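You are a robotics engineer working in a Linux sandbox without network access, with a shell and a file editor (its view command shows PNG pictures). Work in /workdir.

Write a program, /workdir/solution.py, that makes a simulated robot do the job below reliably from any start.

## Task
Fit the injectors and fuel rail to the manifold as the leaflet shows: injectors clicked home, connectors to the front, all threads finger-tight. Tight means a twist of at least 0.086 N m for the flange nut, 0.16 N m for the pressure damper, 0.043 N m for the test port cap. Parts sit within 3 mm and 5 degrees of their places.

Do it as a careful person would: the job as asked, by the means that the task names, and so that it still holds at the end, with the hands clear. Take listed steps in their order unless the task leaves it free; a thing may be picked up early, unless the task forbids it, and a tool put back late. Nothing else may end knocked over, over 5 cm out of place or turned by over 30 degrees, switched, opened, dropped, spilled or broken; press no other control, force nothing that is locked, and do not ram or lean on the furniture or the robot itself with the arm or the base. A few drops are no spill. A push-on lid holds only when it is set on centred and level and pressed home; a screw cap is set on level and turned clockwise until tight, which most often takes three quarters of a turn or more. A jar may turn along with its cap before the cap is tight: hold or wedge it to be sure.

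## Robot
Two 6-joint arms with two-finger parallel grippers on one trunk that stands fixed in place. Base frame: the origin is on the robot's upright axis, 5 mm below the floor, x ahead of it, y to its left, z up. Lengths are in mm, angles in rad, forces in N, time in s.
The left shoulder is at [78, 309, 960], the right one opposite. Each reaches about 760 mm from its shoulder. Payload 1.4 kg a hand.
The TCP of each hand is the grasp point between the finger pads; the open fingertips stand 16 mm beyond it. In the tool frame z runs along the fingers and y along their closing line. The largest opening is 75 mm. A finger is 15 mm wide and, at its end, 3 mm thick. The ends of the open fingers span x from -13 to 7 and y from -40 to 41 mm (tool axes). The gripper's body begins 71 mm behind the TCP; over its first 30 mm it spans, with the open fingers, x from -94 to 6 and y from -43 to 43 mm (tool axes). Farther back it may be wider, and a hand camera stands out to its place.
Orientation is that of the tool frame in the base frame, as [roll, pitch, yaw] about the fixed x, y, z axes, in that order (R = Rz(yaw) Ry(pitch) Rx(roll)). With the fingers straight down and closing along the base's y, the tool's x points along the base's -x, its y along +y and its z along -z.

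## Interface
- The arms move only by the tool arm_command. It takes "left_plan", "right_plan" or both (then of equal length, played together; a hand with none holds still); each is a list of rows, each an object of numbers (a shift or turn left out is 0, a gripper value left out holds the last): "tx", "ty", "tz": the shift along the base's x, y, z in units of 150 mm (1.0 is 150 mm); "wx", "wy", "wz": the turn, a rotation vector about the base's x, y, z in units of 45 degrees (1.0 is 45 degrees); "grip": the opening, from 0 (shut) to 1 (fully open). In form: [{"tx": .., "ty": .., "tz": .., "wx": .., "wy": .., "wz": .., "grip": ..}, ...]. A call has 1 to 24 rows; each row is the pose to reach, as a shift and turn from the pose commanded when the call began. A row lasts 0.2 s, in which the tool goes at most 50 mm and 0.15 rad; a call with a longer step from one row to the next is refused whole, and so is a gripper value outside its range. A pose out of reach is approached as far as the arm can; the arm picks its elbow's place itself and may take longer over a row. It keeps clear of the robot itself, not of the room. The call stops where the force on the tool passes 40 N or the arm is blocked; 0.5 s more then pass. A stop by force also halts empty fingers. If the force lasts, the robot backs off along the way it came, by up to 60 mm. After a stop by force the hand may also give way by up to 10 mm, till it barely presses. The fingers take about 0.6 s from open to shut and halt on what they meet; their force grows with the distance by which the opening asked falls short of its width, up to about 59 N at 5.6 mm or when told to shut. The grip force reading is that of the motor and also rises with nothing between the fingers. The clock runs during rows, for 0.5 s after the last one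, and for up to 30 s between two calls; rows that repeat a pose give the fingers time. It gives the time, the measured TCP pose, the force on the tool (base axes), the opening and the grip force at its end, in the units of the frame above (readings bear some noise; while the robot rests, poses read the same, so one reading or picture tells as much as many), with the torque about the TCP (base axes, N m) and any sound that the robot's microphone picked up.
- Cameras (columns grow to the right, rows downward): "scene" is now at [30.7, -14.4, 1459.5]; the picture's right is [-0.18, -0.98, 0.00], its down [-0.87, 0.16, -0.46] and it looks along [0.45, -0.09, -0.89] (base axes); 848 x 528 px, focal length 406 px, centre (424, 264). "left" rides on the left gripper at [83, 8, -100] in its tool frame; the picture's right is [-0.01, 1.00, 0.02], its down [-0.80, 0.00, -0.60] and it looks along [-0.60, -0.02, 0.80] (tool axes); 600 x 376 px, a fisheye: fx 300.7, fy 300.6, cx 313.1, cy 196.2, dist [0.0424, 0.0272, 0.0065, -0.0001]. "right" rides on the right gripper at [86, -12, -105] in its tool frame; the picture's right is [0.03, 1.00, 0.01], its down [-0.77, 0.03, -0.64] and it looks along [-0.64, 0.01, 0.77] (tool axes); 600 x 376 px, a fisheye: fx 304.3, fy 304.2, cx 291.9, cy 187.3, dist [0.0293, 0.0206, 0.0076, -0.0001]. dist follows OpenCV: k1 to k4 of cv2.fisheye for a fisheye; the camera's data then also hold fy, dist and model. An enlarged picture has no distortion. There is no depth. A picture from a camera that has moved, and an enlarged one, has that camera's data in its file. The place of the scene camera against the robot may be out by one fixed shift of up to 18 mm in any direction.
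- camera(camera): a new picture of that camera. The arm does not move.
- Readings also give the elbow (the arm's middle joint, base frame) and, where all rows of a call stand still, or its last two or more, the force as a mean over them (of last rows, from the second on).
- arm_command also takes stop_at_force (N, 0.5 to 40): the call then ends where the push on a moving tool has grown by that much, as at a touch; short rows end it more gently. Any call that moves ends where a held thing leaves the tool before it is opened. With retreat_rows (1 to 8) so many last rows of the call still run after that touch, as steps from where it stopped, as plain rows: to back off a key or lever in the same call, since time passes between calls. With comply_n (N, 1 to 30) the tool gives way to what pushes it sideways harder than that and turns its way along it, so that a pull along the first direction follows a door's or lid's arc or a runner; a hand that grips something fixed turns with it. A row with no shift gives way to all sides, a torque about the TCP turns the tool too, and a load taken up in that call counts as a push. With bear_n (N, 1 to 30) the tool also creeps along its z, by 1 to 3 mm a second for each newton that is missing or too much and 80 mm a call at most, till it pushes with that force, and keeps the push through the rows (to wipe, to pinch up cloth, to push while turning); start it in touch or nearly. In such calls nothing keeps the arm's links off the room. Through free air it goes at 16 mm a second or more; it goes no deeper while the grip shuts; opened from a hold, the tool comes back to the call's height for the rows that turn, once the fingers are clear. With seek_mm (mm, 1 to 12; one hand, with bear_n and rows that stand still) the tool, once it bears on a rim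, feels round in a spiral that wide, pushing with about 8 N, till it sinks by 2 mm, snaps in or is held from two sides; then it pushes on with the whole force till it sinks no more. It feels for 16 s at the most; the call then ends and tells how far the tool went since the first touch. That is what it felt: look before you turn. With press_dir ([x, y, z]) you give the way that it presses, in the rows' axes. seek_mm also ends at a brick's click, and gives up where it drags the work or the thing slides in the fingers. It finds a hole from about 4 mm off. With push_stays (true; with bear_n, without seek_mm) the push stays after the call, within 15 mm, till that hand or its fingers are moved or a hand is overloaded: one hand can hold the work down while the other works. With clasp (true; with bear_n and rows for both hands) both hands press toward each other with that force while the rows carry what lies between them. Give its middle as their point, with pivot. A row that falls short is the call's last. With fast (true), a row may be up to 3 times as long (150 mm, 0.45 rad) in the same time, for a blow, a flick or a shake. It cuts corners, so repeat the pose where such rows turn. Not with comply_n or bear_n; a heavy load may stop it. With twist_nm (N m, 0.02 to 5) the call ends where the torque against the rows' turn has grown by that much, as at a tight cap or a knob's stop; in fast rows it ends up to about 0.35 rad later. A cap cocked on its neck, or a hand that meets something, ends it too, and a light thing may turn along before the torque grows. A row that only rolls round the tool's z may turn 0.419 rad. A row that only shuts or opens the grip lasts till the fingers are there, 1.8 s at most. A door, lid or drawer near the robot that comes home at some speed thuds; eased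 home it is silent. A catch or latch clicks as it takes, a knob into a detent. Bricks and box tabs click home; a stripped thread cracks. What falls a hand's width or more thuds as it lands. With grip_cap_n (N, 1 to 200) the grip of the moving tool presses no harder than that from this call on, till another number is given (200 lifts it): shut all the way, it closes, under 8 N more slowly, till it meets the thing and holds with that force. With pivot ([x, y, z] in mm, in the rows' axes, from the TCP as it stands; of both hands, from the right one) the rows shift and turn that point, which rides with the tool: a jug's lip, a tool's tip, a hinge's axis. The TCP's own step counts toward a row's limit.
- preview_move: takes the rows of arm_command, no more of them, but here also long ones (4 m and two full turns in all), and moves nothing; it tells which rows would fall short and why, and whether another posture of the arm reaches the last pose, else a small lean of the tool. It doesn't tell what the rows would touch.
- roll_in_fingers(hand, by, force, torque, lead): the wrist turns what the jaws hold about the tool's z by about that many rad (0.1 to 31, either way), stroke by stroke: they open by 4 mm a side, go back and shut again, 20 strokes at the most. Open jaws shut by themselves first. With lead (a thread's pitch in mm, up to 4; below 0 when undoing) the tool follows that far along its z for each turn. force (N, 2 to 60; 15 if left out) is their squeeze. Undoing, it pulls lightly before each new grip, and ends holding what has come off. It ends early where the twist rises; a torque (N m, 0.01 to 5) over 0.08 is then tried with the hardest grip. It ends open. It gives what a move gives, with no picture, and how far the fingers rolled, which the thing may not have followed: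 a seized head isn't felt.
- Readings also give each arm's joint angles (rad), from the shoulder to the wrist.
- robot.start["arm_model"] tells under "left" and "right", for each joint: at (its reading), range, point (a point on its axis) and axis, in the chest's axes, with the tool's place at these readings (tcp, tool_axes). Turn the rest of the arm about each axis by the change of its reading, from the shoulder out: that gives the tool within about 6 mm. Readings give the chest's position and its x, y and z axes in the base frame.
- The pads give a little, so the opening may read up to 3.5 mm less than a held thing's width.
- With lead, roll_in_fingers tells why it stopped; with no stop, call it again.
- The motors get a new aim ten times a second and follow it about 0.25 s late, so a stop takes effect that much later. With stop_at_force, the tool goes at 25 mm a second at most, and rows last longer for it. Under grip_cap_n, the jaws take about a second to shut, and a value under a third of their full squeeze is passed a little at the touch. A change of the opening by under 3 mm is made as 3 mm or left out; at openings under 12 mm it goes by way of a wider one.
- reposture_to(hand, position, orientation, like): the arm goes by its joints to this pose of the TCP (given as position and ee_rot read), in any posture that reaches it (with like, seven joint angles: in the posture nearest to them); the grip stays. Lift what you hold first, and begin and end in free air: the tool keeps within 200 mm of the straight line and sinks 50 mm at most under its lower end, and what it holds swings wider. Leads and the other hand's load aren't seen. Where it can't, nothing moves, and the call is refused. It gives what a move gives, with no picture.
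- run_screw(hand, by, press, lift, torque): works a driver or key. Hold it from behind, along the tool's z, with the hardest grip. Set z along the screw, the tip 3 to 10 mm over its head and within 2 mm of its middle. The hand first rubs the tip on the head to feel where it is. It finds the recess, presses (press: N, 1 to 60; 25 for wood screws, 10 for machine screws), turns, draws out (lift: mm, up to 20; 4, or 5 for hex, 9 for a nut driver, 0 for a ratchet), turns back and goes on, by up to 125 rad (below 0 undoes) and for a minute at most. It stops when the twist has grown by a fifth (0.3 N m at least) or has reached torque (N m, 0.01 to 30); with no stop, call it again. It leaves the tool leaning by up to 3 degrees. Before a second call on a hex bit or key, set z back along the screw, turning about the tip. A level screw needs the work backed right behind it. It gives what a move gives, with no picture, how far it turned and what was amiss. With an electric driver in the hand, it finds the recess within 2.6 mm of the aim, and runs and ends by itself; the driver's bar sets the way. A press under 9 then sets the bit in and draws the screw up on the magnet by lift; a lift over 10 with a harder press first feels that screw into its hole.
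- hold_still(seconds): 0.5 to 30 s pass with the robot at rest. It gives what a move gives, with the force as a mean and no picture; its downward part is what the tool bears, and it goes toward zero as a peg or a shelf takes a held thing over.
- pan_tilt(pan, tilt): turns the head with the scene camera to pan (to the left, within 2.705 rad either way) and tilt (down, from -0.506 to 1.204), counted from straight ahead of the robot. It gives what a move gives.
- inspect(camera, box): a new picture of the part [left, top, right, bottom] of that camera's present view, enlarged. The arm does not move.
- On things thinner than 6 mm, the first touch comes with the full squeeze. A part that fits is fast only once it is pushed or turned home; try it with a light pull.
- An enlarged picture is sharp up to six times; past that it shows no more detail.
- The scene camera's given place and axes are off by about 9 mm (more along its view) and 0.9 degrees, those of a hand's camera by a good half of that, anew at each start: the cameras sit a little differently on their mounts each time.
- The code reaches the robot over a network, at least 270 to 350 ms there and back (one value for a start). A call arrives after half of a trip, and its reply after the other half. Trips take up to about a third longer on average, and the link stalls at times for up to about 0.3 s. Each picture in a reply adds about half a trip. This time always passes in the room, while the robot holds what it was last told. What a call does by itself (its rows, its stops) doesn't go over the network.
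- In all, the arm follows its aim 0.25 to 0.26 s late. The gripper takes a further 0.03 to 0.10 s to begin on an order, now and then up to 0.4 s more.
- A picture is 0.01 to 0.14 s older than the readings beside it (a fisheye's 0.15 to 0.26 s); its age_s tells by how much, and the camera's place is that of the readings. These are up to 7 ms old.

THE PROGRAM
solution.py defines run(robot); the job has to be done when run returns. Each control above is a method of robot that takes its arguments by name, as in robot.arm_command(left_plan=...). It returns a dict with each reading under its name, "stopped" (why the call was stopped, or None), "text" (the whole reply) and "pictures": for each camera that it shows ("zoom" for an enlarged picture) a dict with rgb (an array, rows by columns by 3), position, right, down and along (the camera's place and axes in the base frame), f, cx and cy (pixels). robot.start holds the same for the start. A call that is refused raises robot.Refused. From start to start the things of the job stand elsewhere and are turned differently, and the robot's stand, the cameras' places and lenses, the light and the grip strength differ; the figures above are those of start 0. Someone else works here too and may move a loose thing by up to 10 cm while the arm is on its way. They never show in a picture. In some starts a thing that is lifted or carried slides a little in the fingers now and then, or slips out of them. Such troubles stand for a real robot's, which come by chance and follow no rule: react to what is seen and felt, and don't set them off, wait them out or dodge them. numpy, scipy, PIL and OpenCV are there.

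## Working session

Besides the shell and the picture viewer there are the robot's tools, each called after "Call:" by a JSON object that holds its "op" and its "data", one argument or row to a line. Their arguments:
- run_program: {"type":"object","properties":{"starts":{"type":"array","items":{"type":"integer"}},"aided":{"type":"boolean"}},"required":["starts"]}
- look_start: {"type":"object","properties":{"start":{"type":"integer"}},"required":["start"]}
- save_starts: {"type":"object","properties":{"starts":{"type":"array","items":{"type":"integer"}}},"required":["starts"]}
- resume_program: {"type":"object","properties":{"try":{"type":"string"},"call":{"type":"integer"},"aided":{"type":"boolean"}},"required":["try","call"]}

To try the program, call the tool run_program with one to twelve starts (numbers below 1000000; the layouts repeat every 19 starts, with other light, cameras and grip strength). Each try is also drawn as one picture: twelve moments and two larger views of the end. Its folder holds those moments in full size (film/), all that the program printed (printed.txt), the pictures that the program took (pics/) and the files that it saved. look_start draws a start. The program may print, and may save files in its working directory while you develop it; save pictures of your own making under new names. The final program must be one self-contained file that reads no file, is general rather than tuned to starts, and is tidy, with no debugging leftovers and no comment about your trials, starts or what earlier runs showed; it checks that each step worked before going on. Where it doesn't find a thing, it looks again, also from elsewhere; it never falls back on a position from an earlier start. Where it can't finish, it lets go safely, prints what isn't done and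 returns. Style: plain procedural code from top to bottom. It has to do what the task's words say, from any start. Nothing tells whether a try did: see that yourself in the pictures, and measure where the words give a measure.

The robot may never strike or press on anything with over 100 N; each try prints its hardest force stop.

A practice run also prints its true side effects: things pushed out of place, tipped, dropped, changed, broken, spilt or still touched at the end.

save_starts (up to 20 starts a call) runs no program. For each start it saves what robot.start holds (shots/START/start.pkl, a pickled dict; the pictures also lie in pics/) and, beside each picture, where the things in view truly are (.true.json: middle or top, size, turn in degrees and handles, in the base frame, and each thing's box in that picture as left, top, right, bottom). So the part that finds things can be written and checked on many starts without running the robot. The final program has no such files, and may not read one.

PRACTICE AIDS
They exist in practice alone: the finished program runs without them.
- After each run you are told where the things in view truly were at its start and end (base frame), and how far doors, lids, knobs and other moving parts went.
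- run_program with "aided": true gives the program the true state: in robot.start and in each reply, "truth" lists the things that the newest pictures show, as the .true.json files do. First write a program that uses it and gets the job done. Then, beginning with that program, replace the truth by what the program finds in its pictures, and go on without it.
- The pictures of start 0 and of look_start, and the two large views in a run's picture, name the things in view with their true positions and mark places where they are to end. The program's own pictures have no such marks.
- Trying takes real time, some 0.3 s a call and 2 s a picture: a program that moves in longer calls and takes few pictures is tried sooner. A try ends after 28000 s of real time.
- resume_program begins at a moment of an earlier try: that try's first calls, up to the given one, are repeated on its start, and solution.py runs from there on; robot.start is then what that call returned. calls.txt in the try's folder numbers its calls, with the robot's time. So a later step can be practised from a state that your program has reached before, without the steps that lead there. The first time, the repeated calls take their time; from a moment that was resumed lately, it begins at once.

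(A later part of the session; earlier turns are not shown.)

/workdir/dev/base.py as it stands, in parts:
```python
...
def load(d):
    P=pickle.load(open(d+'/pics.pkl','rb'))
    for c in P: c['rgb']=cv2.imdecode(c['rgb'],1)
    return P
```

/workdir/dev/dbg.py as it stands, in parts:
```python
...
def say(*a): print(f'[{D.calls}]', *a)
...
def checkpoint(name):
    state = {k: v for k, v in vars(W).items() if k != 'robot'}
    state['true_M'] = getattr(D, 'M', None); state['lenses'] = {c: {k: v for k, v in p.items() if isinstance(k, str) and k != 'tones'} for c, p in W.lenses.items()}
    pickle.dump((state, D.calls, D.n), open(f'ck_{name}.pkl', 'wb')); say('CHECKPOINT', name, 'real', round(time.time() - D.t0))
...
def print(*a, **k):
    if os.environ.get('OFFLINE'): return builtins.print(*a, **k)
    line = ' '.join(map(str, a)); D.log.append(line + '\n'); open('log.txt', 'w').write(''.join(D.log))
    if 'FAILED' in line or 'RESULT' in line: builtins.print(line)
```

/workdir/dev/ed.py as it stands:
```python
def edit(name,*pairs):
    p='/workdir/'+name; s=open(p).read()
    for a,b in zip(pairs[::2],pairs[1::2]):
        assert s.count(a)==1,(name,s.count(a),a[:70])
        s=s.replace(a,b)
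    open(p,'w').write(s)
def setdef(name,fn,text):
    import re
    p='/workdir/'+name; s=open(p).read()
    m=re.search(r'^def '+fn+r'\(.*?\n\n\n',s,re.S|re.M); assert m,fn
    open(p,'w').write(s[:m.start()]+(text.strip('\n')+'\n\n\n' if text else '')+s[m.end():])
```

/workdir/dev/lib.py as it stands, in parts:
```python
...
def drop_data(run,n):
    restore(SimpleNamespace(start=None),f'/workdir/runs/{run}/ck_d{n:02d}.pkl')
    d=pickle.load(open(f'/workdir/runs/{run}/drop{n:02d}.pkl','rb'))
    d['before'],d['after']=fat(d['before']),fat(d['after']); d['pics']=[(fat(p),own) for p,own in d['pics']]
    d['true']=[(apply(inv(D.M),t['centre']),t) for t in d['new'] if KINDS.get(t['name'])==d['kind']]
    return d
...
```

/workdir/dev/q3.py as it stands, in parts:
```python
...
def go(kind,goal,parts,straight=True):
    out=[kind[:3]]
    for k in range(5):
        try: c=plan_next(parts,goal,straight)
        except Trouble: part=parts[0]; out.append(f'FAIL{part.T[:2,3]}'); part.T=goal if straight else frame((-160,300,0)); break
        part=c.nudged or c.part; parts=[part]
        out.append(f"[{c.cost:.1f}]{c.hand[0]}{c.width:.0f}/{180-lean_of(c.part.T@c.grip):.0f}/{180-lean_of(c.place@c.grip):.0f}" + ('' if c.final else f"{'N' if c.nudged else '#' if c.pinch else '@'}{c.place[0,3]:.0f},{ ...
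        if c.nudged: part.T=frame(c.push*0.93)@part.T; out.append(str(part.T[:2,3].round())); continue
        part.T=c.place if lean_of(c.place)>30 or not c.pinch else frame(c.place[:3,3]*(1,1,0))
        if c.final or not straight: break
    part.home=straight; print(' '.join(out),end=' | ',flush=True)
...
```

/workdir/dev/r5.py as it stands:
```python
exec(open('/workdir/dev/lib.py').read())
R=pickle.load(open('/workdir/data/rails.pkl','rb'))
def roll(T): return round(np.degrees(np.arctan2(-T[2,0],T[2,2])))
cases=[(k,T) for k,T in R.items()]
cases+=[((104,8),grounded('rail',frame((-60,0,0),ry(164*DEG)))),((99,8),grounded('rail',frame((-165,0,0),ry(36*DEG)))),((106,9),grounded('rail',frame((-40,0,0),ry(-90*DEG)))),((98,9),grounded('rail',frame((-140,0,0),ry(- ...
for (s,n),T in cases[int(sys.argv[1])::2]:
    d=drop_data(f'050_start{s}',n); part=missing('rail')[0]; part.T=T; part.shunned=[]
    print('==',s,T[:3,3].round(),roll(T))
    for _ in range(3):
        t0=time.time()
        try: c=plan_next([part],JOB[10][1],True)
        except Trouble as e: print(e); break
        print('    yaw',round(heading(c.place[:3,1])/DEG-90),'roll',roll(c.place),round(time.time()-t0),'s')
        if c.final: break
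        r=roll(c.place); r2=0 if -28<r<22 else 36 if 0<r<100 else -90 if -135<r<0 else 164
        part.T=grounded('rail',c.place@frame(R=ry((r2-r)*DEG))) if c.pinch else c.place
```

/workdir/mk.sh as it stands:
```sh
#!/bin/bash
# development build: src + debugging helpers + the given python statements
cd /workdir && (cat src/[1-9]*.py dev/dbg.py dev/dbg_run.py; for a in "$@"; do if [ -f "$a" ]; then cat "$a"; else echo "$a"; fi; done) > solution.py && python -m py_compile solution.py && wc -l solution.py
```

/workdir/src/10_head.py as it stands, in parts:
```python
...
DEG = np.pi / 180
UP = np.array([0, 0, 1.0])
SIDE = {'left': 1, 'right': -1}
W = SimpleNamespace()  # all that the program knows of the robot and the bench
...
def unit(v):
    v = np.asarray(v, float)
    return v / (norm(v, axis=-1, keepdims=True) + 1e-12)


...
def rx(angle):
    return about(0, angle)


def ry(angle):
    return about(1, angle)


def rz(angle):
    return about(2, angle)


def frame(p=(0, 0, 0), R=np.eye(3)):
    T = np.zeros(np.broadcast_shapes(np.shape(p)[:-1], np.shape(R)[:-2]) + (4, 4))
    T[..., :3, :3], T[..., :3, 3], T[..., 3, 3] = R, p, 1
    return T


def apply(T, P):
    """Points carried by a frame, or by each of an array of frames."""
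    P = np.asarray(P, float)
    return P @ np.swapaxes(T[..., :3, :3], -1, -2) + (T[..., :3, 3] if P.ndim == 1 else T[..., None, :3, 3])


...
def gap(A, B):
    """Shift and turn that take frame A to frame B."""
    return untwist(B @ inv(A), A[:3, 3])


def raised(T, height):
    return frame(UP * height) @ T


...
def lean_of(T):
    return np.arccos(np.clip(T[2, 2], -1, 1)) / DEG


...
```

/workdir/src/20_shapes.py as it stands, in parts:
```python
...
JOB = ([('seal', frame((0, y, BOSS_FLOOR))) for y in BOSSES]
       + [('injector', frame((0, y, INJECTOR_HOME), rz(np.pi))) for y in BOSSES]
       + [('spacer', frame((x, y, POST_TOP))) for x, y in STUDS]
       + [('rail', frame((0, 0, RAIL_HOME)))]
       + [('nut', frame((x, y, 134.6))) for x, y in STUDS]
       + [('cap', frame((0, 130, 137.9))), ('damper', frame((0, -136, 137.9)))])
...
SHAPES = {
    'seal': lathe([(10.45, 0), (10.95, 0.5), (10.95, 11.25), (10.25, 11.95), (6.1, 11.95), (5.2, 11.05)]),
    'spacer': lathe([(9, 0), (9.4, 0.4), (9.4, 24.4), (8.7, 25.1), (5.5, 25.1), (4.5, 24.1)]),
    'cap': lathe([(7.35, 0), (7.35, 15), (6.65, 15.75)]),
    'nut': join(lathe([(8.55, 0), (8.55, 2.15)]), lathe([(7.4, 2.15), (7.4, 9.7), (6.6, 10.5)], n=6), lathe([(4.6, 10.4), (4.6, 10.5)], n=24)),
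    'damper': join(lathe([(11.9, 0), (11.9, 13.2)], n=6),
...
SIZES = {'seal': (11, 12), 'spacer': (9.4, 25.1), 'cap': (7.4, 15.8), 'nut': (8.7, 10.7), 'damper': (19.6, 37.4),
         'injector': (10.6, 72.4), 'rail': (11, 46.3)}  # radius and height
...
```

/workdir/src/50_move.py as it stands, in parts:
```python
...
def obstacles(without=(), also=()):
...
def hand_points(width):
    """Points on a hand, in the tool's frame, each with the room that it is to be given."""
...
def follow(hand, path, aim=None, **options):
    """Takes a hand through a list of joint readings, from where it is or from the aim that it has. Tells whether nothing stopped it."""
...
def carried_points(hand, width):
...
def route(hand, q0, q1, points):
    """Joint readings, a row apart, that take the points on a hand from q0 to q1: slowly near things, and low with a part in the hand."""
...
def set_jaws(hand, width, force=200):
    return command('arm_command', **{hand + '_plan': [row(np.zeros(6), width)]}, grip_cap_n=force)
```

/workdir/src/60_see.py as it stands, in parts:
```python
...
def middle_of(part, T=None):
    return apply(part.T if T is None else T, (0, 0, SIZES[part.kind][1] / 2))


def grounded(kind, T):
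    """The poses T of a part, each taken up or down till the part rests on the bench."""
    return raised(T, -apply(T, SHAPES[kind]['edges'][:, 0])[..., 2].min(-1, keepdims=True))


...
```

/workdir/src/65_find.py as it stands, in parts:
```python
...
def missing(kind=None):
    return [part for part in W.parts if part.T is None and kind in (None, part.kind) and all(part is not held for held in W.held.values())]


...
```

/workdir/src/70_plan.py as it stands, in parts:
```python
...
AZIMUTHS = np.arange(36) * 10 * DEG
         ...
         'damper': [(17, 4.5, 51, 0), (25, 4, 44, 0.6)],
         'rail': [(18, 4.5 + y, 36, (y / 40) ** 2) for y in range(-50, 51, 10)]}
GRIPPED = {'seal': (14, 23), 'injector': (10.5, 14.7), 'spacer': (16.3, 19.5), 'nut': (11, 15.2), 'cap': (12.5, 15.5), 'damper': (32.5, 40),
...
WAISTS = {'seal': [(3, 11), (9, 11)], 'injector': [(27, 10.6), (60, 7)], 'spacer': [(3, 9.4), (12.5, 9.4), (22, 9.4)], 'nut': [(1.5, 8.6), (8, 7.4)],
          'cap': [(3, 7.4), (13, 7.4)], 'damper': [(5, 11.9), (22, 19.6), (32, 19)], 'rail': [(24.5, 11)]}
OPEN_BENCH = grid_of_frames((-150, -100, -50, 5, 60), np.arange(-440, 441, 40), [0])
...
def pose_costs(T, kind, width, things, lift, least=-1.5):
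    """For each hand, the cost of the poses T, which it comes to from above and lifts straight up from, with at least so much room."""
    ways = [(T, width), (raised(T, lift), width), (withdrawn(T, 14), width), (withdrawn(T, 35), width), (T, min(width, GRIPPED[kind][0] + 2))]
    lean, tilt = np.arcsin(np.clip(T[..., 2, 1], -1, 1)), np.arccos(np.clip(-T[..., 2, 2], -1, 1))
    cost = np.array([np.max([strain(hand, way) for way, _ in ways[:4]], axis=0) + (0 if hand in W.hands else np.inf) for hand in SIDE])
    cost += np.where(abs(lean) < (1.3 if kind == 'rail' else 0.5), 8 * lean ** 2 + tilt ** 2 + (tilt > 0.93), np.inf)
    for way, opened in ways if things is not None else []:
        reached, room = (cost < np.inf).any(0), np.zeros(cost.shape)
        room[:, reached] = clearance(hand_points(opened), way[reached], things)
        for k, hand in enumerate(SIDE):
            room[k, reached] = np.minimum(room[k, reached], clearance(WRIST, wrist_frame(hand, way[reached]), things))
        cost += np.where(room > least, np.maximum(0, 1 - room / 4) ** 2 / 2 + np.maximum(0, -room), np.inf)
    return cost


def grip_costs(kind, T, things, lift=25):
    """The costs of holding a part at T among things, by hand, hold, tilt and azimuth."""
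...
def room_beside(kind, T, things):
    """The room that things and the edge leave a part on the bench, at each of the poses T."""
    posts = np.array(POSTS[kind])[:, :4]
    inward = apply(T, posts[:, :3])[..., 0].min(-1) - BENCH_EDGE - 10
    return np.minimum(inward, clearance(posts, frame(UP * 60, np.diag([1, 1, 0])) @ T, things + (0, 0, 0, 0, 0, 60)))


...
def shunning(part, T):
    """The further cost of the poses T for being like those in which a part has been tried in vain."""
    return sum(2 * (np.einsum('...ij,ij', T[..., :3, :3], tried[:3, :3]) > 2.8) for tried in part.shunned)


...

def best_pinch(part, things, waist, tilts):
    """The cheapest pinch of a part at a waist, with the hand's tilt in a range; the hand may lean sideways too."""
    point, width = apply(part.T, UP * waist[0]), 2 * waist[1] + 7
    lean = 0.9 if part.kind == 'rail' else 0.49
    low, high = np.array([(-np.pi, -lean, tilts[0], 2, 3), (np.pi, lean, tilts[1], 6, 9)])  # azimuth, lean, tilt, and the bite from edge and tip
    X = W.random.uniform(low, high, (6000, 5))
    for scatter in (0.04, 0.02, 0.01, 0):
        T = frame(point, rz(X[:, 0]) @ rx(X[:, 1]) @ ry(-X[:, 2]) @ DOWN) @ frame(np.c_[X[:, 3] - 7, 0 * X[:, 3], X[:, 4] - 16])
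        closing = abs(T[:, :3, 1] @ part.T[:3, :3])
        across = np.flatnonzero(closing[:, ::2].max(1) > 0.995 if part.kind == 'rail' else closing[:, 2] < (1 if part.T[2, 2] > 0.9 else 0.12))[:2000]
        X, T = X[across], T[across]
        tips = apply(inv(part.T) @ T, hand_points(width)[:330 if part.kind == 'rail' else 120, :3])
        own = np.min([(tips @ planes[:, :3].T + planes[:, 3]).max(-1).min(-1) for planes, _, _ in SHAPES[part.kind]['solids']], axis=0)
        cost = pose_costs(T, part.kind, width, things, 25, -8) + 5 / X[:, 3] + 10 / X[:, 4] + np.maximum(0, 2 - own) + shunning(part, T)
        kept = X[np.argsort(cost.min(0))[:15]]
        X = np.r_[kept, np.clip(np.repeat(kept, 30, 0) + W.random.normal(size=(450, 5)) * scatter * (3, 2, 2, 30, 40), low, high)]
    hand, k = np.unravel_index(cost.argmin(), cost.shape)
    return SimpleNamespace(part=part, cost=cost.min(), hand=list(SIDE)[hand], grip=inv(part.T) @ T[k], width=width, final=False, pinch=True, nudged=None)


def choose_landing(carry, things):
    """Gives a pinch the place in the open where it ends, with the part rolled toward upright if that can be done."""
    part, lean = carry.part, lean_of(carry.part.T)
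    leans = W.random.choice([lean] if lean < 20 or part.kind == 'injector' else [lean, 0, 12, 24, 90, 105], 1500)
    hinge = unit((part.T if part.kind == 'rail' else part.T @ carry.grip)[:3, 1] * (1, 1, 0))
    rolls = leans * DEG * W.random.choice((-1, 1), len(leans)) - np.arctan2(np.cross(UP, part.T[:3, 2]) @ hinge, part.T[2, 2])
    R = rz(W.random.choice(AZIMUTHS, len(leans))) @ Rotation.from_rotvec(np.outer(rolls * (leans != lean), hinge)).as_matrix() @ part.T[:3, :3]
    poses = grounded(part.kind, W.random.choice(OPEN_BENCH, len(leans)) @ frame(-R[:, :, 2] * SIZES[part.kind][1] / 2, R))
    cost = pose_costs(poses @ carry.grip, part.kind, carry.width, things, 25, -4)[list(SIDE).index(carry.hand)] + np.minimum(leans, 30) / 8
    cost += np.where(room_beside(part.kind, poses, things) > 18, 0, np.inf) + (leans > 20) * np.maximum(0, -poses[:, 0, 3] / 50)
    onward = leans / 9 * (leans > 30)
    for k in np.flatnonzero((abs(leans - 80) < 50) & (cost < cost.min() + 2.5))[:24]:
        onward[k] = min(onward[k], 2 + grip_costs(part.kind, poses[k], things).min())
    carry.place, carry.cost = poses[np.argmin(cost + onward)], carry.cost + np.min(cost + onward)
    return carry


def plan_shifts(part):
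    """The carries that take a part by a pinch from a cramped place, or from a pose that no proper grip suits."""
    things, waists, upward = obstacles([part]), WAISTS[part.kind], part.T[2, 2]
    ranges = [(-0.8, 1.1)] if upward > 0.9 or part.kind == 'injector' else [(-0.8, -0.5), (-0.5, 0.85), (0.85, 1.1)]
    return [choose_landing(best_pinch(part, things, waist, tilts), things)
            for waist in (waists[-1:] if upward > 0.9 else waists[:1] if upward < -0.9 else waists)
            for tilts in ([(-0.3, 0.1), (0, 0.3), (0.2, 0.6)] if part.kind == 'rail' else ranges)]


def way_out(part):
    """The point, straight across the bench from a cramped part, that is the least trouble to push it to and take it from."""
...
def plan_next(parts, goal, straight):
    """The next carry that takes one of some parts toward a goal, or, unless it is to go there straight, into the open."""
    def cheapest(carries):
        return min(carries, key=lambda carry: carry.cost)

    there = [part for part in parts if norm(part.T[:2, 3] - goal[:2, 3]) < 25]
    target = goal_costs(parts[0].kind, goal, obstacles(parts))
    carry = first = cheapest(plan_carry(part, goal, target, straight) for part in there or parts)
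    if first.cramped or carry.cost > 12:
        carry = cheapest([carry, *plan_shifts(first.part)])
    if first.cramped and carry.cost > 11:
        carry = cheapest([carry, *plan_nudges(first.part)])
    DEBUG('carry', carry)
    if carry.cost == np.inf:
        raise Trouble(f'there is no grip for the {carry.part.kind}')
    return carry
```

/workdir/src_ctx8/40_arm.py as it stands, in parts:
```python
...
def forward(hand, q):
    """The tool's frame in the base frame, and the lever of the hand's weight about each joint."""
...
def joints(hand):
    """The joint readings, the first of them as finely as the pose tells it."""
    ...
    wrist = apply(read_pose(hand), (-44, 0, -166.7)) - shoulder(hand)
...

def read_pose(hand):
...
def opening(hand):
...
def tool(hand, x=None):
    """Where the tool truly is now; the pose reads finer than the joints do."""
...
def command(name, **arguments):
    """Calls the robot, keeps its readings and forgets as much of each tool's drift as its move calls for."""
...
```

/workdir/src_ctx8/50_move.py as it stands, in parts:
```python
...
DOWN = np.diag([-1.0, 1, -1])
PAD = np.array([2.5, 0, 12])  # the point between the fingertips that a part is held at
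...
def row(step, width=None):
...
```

```bash
cd /workdir && python - <<'E'
exec(open('/workdir/dev/ed.py').read())
setdef('src/70_plan.py','best_pinch','''
def best_pinches(part, things, waist, tilts):
    """Each hand's cheapest pinch of a part at a waist, with its tilt in a range; the hand may lean sideways too."""
    point, width, square = apply(part.T, UP * waist[0]), 2 * waist[1] + 7, part.kind == 'rail'
    lean = 0.9 if square else 0.49
    low, high = np.array([(-np.pi, -lean, tilts[0], 2, 3), (np.pi, lean, tilts[1], 6, 9)])  # azimuth, lean, tilt, and the bite from edge and tip
    X = W.random.uniform(low, high, (20000, 5))
    for scatter in (0.04, 0.02, 0.01, 0):
        T = frame(point, rz(X[:, 0]) @ rx(X[:, 1]) @ ry(-X[:, 2]) @ DOWN) @ frame(np.c_[X[:, 3] - 7, 0 * X[:, 3], X[:, 4] - 16])
        closing = abs(T[:, :3, 1] @ part.T[:3, :3])
        across = np.flatnonzero(closing[:, ::2].max(1) > 0.995 if square else closing[:, 2] < (1 if part.T[2, 2] > 0.9 else 0.12))[:2000]
        X, T = X[across], T[across]
        fingers = apply(inv(part.T) @ T, hand_points(width)[:330 if square else 120, :3])
        own = np.min([(fingers @ planes[:, :3].T + planes[:, 3]).max(-1).min(-1) for planes, _, _ in SHAPES[part.kind]['solids']], axis=0)
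        cost = pose_costs(T, part.kind, width, things, 25, -8) + 5 / X[:, 3] + 10 / X[:, 4] + np.maximum(0, 2 - own) + shunning(part, T)
        kept = X[np.argsort(cost)[:, :10].ravel()]
        X = np.r_[kept, np.clip(np.repeat(kept, 30, 0) + W.random.normal(size=(600, 5)) * scatter * (3, 2, 2, 30, 40), low, high)]
    return [SimpleNamespace(part=part, cost=costs.min(), hand=hand, grip=inv(part.T) @ T[costs.argmin()], width=width, final=False, pinch=True, nudged=None)
            for hand, costs in zip(SIDE, cost) if costs.min() < np.inf]
''')
setdef('src/70_plan.py','choose_landing','''
def choose_landing(carry, things):
    """Gives a pinch the place in the open where it ends, with the part rolled toward upright if that can be done."""
    part, lean, square = carry.part, lean_of(carry.part.T), carry.part.kind == 'rail'
    choices = [0, 12, 20, 24] + [100] * int(lean > 130) if square else [lean] if lean < 20 or part.kind == 'injector' else [lean, 0, 12, 24, 90, 105]
    leans = W.random.choice(choices, 8000 if square else 1500)
    hinge = unit((part.T if square else part.T @ carry.grip)[:3, 1] * (1, 1, 0))
    rolls = leans * DEG * W.random.choice((-1, 1), len(leans)) - np.arctan2(np.cross(UP, part.T[:3, 2]) @ hinge, part.T[2, 2])
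    R = rz(W.random.choice(AZIMUTHS, len(leans))) @ Rotation.from_rotvec(np.outer(rolls * (leans != lean), hinge)).as_matrix() @ part.T[:3, :3]
    poses = grounded(part.kind, W.random.choice(OPEN_BENCH, len(leans)) @ frame(-R[:, :, 2] * SIZES[part.kind][1] / 2, R))
    cost = pose_costs(poses @ carry.grip, part.kind, carry.width, things, 25, -4)[list(SIDE).index(carry.hand)] + np.minimum(leans, 30) / 8
    cost += np.where(room_beside(part.kind, poses, things) > 18, 0, np.inf) + (leans > 20) * np.maximum(0, -poses[:, 0, 3] / 50)
    onward = leans / 9 * (leans > 30)
    for k in np.flatnonzero((abs(leans - 80) < 50) & (cost < cost.min() + 2.5))[:12]:
        onward[k] = min(onward[k], 2 + grip_costs(part.kind, poses[k], things).min())
    carry.place, carry.cost = poses[np.argmin(cost + onward)], carry.cost + np.min(cost + onward)
    return carry
''')
setdef('src/70_plan.py','plan_shifts','''
def plan_shifts(part):
    """The carries that take a part by a pinch from a cramped place, or from a pose that no proper grip suits."""
    things, waists, upward = obstacles([part]), WAISTS[part.kind], part.T[2, 2]
    ranges = [(-0.8, 1.1)] if upward > 0.9 or part.kind == 'injector' else [(-0.8, -0.5), (-0.5, 0.85), (0.85, 1.1)]
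    return [choose_landing(carry, things)
            for waist in (waists[-1:] if upward > 0.9 else waists[:1] if upward < -0.9 else waists)
            for tilts in ([(-0.3, 0.1), (0, 0.3), (0.2, 0.6)] if part.kind == 'rail' else ranges)
            for carry in best_pinches(part, things, waist, tilts)]
''')
edit('src/70_plan.py',"    cost += np.where(abs(lean) < (1.3 if kind == 'rail' else 0.5), 8 * lean ** 2 + tilt ** 2 + (tilt > 0.93), np.inf)",
"    most = 1.4 if kind == 'rail' else 0.5\n    cost += np.where(abs(lean) < most, 2 * (lean / most) ** 2 + tilt ** 2 + (tilt > 0.93), np.inf)")
edit('src/60_see.py',"return raised(T, -apply(T, SHAPES[kind]['edges'][:, 0])[..., 2].min(-1, keepdims=True))","return raised(T, -(T[..., 2, :3] @ SHAPES[kind]['edges'][:, 0].T).min(-1, keepdims=True) - T[..., 2, 3:])")
E
(OMP_NUM_THREADS=1 python dev/r5.py 0 > /tmp/a0 2>&1 & OMP_NUM_THREADS=1 python dev/r5.py 1 > /tmp/a1 2>&1; wait); cat /tmp/a0 /tmp/a1 | sed -E 's/ +/ /g; s/\.[0-9]+([] ])/\1/g; s/real.*//; s/.*PLAN rail//' | tr '\n' ' ' | sed 's/==/\n/g'
```

```text
 100 [-116. -12. 11.] 22  [-116 -11 11] -> [ 0. 0. 99] left cost 0 width 36 tilts 27 16 az -90 -90 final   yaw 0 roll 0 1 s 
 102 [-52. -5. 4.] 3  [-52 -5 3] -> [ 4 -280 1] right cost 3 width 29 tilts 19 20 az -265 15 SHIFT   yaw -76 roll 0 23 s  [ 4 -280 1] -> [ 0. 0. 99] right cost 0 width 36 tilts 15 16 az 14 90 final   yaw 0 roll 0 1 s 
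 104 [-71. 2. 0.] 0  [-71 2. 0] -> [ 0. 0. 99] right cost 0 width 36 tilts 8 8 az -264 90 final   yaw 0 roll 0 1 s 
 106 [-65. -13. 0.] 0  [-65 -12 0] -> [ 0. 0. 99] left cost 0 width 36 tilts 28 28 az -90 -90 final   yaw 0 roll 0 1 s 
 98 [-60. -9. 1.] 1  [-60 -9 0] -> [ 0. 0. 99] left cost 1 width 36 tilts 28 28 az -92 -90 final   yaw 0 roll 0 1 s 
 104 [-60. 0. 46.] 164  [-60. 0. 46] -> [ -6 380 55] right cost 21 width 29 tilts 16 75 az -267 -198 SHIFT   yaw 60 roll 100 7 s  [ -6 380 46] -> [ 48 420 55] left cost 22 width 29 tilts 11 75 az -29 -27 SHIFT   yaw 60 roll 100 4 s  [ 48 420 46] -> [ 42 385 55] left cost 21 width 29 tilts 11 75 az -29 -47 SHIFT   yaw 40 roll 100 5 s 
 106 [-40. 0. 11.] -90  [-40. 0. 11.] -> [ 59 -435 2] left cost 8 width 29 tilts 6 72 az -91 8 SHIFT   yaw -260 roll -12 7 s  [ 59 -435 0. ] -> [ 60. -440. 0.] right cost 1 width 29 tilts 0 0 az 9 19 SHIFT   yaw -250 roll 0 11 s  [ 60. -440. 0.] -> [ 60. -440. 0.] right cost 1 width 29 tilts 0 0 az 16 36 SHIFT   yaw -230 roll 0 11 s 
 101 [-49. -4. 8.] 9  [-49 -3 7] -> [ 59 -279 6] right cost 7 width 29 tilts 25 24 az -261 -11 SHIFT   yaw -103 roll 0 14 s  [ 59 -279 6] -> [ 0. 0. 99] right cost 0 width 36 tilts 6 8 az -13 90 final   yaw 0 roll 0 1 s 
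 103 [-60. -7. 6.] -36  [-60 -7 6] -> [ 0. 0. 99] right cost 1 width 36 tilts 39 16 az 90 90 final   yaw 0 roll 0 1 s 
 105 [-23. -10. 23.] -107  [-23 -10 22 ] -> [ 51 -436 4] right cost 9 width 29 tilts 17 68 az -265 -98 SHIFT   yaw -200 roll -24 7 s  [ 51 -436 0] -> [ 0. 0. 99] left cost inf width 36 tilts 44 44 az -200 0 final  there is no grip for the rail 
 96 [-39. 1. 10.] -90  [-39 1 10] -> [-53 436 2] right cost 8 width 29 tilts 5 74 az -264 -38 SHIFT   yaw -136 roll -12 5 s  [-53 436 0] -> [ 0. 0. 99] left cost inf width 36 tilts 44 44 az -136 0 final  there is no grip for the rail 
 99 [-55. -5. 0.] 0  [-54 -4 0] -> [ 59 320 0] left cost 2 width 29 tilts 17 17 az -96 -26 SHIFT   yaw 65 roll 0 22 s  [ 59 320 0] -> [ 0. 0. 99] left cost 0 width 36 tilts 8 8 az -25 -90 final   yaw 0 roll 0 1 s 
 99 [-165. 0. 6.] 36  [-165. 0. 6] -> [ 0. 0. 99] right cost 1 width 36 tilts 39 16 az 90 90 final   yaw 0 roll 0 1 s 
 98 [-140. 0. 11.] -90  [-140. 0. 11.] -> [ 52 -441 3] right cost 8 width 29 tilts 1 70 az -266 -69 SHIFT   yaw -170 roll -20 6 s  [ 52 -441 0. ] -> [ 0. 0. 99] right cost 0 width 36 tilts 28 28 az -80 90 final   yaw 0 roll 0 1 s 
```

```bash
cd /workdir && python - <<'E'
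exec(open('/workdir/dev/ed.py').read())
setdef('src/70_plan.py','choose_landing','''
def landings(carry, things, hinge, leans):
    """Random poses on the open bench for a pinched part, rolled about a hinge to each of some leans (or not, for nan), and their costs."""
    part, hinge = carry.part, unit(hinge * (1, 1, 0))
    rolls = np.nan_to_num(leans * DEG - np.arctan2(np.cross(UP, part.T[:3, 2]) @ hinge, part.T[2, 2]))
    R = rz(W.random.choice(AZIMUTHS, len(leans))) @ Rotation.from_rotvec(np.outer(rolls, hinge)).as_matrix() @ part.T[:3, :3]
    poses = grounded(part.kind, W.random.choice(OPEN_BENCH, len(leans)) @ frame(-R[:, :, 2] * SIZES[part.kind][1] / 2, R))
    cost = pose_costs(poses @ carry.grip, part.kind, carry.width, things, 25, -4)[list(SIDE).index(carry.hand)]
    return poses, cost + np.where(room_beside(part.kind, poses, things) > 18, norm(poses[:, :3, 3] - part.T[:3, 3], axis=1) / 300, np.inf)


def land_round(carry, things):
    """Gives the pinch of a round part the place where it ends, with the part rolled toward upright if that can be done."""
    part, lean = carry.part, lean_of(carry.part.T)
    leans = W.random.choice([np.nan] * 2 + ([] if lean < 20 or part.kind == 'injector' else [0, 0, 12, -12, 24, -24, 90, -90, 105, -105]), 1500)
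    poses, cost = landings(carry, things, (part.T @ carry.grip)[:3, 1], leans)
    leans = abs(np.nan_to_num(leans, nan=lean))
    cost += np.minimum(leans, 30) / 8 + (leans > 20) * np.maximum(0, -poses[:, 0, 3] / 50)
    onward = leans / 9 * (leans > 30)
    for k in np.flatnonzero((abs(leans - 80) < 50) & (cost < cost.min() + 2.5))[:16]:
        onward[k] = min(onward[k], 2 + grip_costs(part.kind, poses[k], things).min())
    carry.place, carry.cost = poses[np.argmin(cost + onward)], carry.cost + np.min(cost + onward)
    return carry


def land_rail(carry, things, target):
    """Gives the pinch of the rail the place where it ends: about upright or, from upside down, on its side. Its grips at its goal cost target."""
    leans = W.random.choice([0, 12, -12, -22] + [-120] * int(lean_of(carry.part.T) > 135), 8000)
    poses, cost = landings(carry, things, carry.part.T[:3, 1], leans)
    cost, onward = cost + abs(leans) / 8, 12 - poses[:, 1, 1]
    for k in np.argsort(cost)[:30]:
        onward[k] = min(onward[k], 1 + (grip_costs('rail', poses[k] @ frame(R=ry(-leans[k] * DEG)), None) + target).min())
    carry.place, carry.cost = poses[np.argmin(cost + onward)], carry.cost + np.min(cost + onward)
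    return carry
''')
setdef('src/70_plan.py','plan_shifts','''
def plan_shifts(part, target):
    """The carries that take a part by a pinch from a cramped place, or from a pose that no proper grip suits."""
    things, waists, upward = obstacles([part]), WAISTS[part.kind], part.T[2, 2]
    if part.kind == 'rail':
        return [land_rail(carry, things, target) for tilts in ((-0.3, 0.1), (0, 0.3), (0.2, 0.6)) for carry in best_pinches(part, things, waists[0], tilts)]
    return [land_round(carry, things)
            for waist in (waists[-1:] if upward > 0.9 else waists[:1] if upward < -0.9 else waists)
            for tilts in ([(-0.8, 1.1)] if upward > 0.9 or part.kind == 'injector' else [(-0.8, -0.5), (-0.5, 0.85), (0.85, 1.1)])
            for carry in best_pinches(part, things, waist, tilts)]
''')
edit('src/70_plan.py',"plan_shifts(first.part)","plan_shifts(first.part, target)",
"'rail': [(18, 4.5 + y, 36, (y / 40) ** 2) for y in range(-50, 51, 10)]}","'rail': [(18, 4.5 + y, width, (y / 40) ** 2 + price) for y in range(-50, 51, 10) for width, price in ((36, 0), (29, 0.4))]}")
E
sed -i 's/36 if 0<r<100/36 if 0<r<101/' dev/r5.py
(OMP_NUM_THREADS=1 python dev/r5.py 0 > /tmp/a0 2>&1 & OMP_NUM_THREADS=1 python dev/r5.py 1 > /tmp/a1 2>&1; wait); cat /tmp/a0 /tmp/a1 | sed -E 's/ +/ /g; s/\.[0-9]+([] ])/\1/g; s/real.*//; s/.*PLAN rail[^>]*//; s/width [0-9]+//' | tr '\n' ' ' | sed 's/==/\n/g'
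```

```text
 100 [-116. -12. 11.] 22 > [ 0. 0. 99] left cost 0  tilts 27 16 az -90 -90 final   yaw 0 roll 0 3 s 
 102 [-52. -5. 4.] 3 > [ 4 -239 1] right cost 5  tilts 19 20 az -265 -5 SHIFT   yaw -96 roll 0 38 s > [ 0. 0. 99] right cost 0  tilts 15 16 az -6 90 final   yaw 0 roll 0 2 s 
 104 [-71. 2. 0.] 0 > [ 0. 0. 99] right cost 0  tilts 8 8 az -264 90 final   yaw 0 roll 0 3 s 
 106 [-65. -13. 0.] 0 > [ 0. 0. 99] left cost 0  tilts 28 28 az -90 -90 final   yaw 0 roll 0 3 s 
 98 [-60. -9. 1.] 1 > [ 0. 0. 99] left cost 1  tilts 28 28 az -92 -90 final   yaw 0 roll 0 2 s 
 104 [-60. 0. 46.] 164 > [ 39 -440. 28] right cost 28  tilts 14 63 az -266 -82 SHIFT   yaw -180 roll -120 20 s > [ -3 -442 4] right cost 10  tilts 11 68 az -94 -81 SHIFT   yaw -160 roll -22 12 s > [ 0. 0. 99] right cost 0  tilts 8 8 az -70 90 final   yaw 0 roll 0 2 s 
 106 [-40. 0. 11.] -90 > [ 52 435 4] left cost 11  tilts 6 63 az -91 -241 SHIFT   yaw -150 roll -22 19 s > [ 0. 0. 99] left cost 0  tilts 8 8 az -60 90 final   yaw 0 roll 0 3 s 
 101 [-49. -4. 8.] 9 > [-150 239 6] right cost 9  tilts 23 23 az -261 89 SHIFT   yaw -3 roll 0 22 s > [ 0. 0. 99] right cost 0  tilts 6 8 az 87 90 final   yaw 0 roll 0 2 s 
 103 [-60. -7. 6.] -36 > [ 0. 0. 99] right cost 1  tilts 39 16 az 90 90 final   yaw 0 roll 0 2 s 
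 105 [-23. -10. 23.] -107 > [ 52 -364 4] right cost 12  tilts 21 69 az -268 -56 SHIFT   yaw -150 roll -22 22 s > [ 0. 0. 99] right cost 0  tilts 28 28 az -60 90 final   yaw 0 roll 0 2 s 
 96 [-39. 1. 10.] -90 > [ -2 -363 4] right cost 11  tilts 5 64 az -264 -61 SHIFT   yaw -156 roll -22 13 s > [ 0. 0. 99] right cost 0  tilts 8 8 az -66 90 final   yaw 0 roll 0 2 s 
 99 [-55. -5. 0.] 0 > [ 0. 0. 99] left cost 1  tilts 24 24 az -95 -90 final   yaw 0 roll 0 2 s 
 99 [-165. 0. 6.] 36 > [ 0. 0. 99] right cost 1  tilts 39 16 az 90 90 final   yaw 0 roll 0 3 s 
 98 [-140. 0. 11.] -90 > [ -2 -324 4] right cost 11  tilts 0 68 az -270 -60 SHIFT   yaw -150 roll -22 21 s > [ 0. 0. 99] right cost 0  tilts 28 28 az -60 90 final   yaw 0 roll 0 3 s 
```

```bash
cd /workdir && sed -i 's/part.T=frame(c.push\*0.93)@part.T/part.T=frame(c.end)/' dev/q3.py && (OMP_NUM_THREADS=1 python dev/q3.py 0 12 16 3 > /tmp/a0 2>&1 & OMP_NUM_THREADS=1 python dev/q3.py 10 18 13 > /tmp/a1 2>&1; wait); cat /tmp/a0 /tmp/a1 | tr '|' '\n' | grep -E "src|#|N|FAIL|Error|File|rror"
cat > dev/r6.py <<'E'
exec(open('/workdir/dev/q3.py').read().split("if __name__")[0])
for (run,n),(s,T) in sorted(pickle.load(open(f'/workdir/data/perched{sys.argv[1]}.pkl','rb')).items()):
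    d=drop_data(run,n); kind=d['kind']
    if s<0.3: continue
    part=missing(kind)[0]; part.T=T; part.shunned=[]; t0=time.time()
    goal=[g for k,g in JOB if k==kind and all(p.T is None or p is part or norm(p.T[:3,3]-g[:3,3])>3 for p in W.parts)][0]
    print(run[9:],n,middle_of(part).round(),round(lean_of(T)),end=' '); go(kind,goal,[part]); print(round(time.time()-t0),'s')
E
(OMP_NUM_THREADS=1 python dev/r6.py 0 > /tmp/a0 2>&1 & OMP_NUM_THREADS=1 python dev/r6.py 1 > /tmp/a1 2>&1; wait); cat /tmp/a0 /tmp/a1
```

```text
0: src [('spa', inf)]
 early spa [9.6]l27/48/48N123,36 [187. 108.] [3.6]l30/48/48@-150,-120 
12: src [('dam', inf), ('cap', 4.5)]
 early dam [13.1]r45/41/41#60,-240L0 
 early cap [7.5]l22/33/33#60,320L0 
16: src []
3: src []
10: src [('spa', inf)]
 early spa [9.6]r27/40/40N117,-100 [ 155. -138.] [2.7]r30/32/32@-50,-400 
18: src []
13: src []
101 1 [37.  9. 26.] 93 inj [15.6]r28/18/18#93,-294L93 [3.1]r27/50/44 | 9 s
104 2 [ 70. -84.  16.] 89 spa [53.1]r26/21/21#54,-451L89 [2.5]r30/45/44 | 12 s
105 2 [  78. -186.   16.] 90 spa [1.9]r30/52/38 | 1 s
97 1 [40.  4. 25.] 88 inj [20.4]r28/18/18#70,-245L88 [2.5]r27/44/44 | 10 s
99 6 [  3. 158.  27.] 180 cap [35.2]l22/33/42#2,327L105 [17.8]l22/0/0#3,327L105 [17.8]l22/0/15#-3,358L90 [11.2]l22/0/0#8,393L90 [6.3]l21/52/38@-100,400 | 48 s
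101 2 [ 96. -12.  87.] 1 spa [0.2]r30/16/16 | 2 s
102 4 [ -7. 117. 142.] 1 cap [0.7]l26/8/8 | 3 s
102 6 [  63. -174.   14.] 0 nut [3.2]r27/48/48 | 1 s
103 7 [  22. -127.   51.] 60 nut [35.1]r22/16/16#8,-244L60 [4.6]r27/36/24@-100,-440 [2.2]r27/44/44 | 13 s
104 1 [25. 12. 28.] 90 inj [15.4]r28/15/15#78,-409L90 [2.9]r27/34/56 | 13 s
97 8 [ 11. -78.  24.] 1 nut FAIL[ 11.55 -78.11] | 2 s
98 4 [ 31. -57.  70.] 112 dam [15.9]l31/15/24#-33,393L90 [4.5]l51/52/38@-150,160 [1.0]r51/24/24 | 18 s
```

```bash
cd /workdir && python - <<'E'
exec(open('/workdir/dev/ed.py').read())
edit('src/70_plan.py',"cost.min() + 2.5))[:16]","cost.min() + 2.5))[:30]")
E
cat > dev/x2.py <<'E'
X = SimpleNamespace(rnd=None, n=0)
real_swing = swing_to
def swing_to(hand, q, width=None):
    part = W.held[hand]
    if X.rnd is None and part: X.rnd = np.random.default_rng(int(abs(W.x[0]) * 1000))
    if not (part and part.carry.final and X.rnd.random() < DROPS.get(part.kind, 0)): return real_swing(hand, q, width)
    DROPS[part.kind] -= 1
    path = route(hand, joints(hand), q, carried_points(hand, opening(hand)))
    k = int(X.rnd.integers(min(4, len(path) - 1), min(12, len(path)))); w = opening(hand) + 8
    start = read_pose(hand)
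    command('arm_command', **{hand + '_plan': [row(gap(start, forward(hand, p)[0]), w if i >= k else None) for i, p in enumerate(path[:k + 3])]})
    set_jaws(hand, 0, 10); X.n += 1; say('XDROP', X.n, part.kind, f'{k}/{len(path)}', apply(tool(hand), PAD).round())
    if len(path) > k + 3: follow(hand, path[k + 3:])
    checkpoint(f'd{X.n:02d}')
E
./mk.sh "DEADLINE=5400" "DROPS={'rail':2,'damper':1}" "MOST_TROUBLES=20" dev/x2.py
```

```text
2236 solution.py
```

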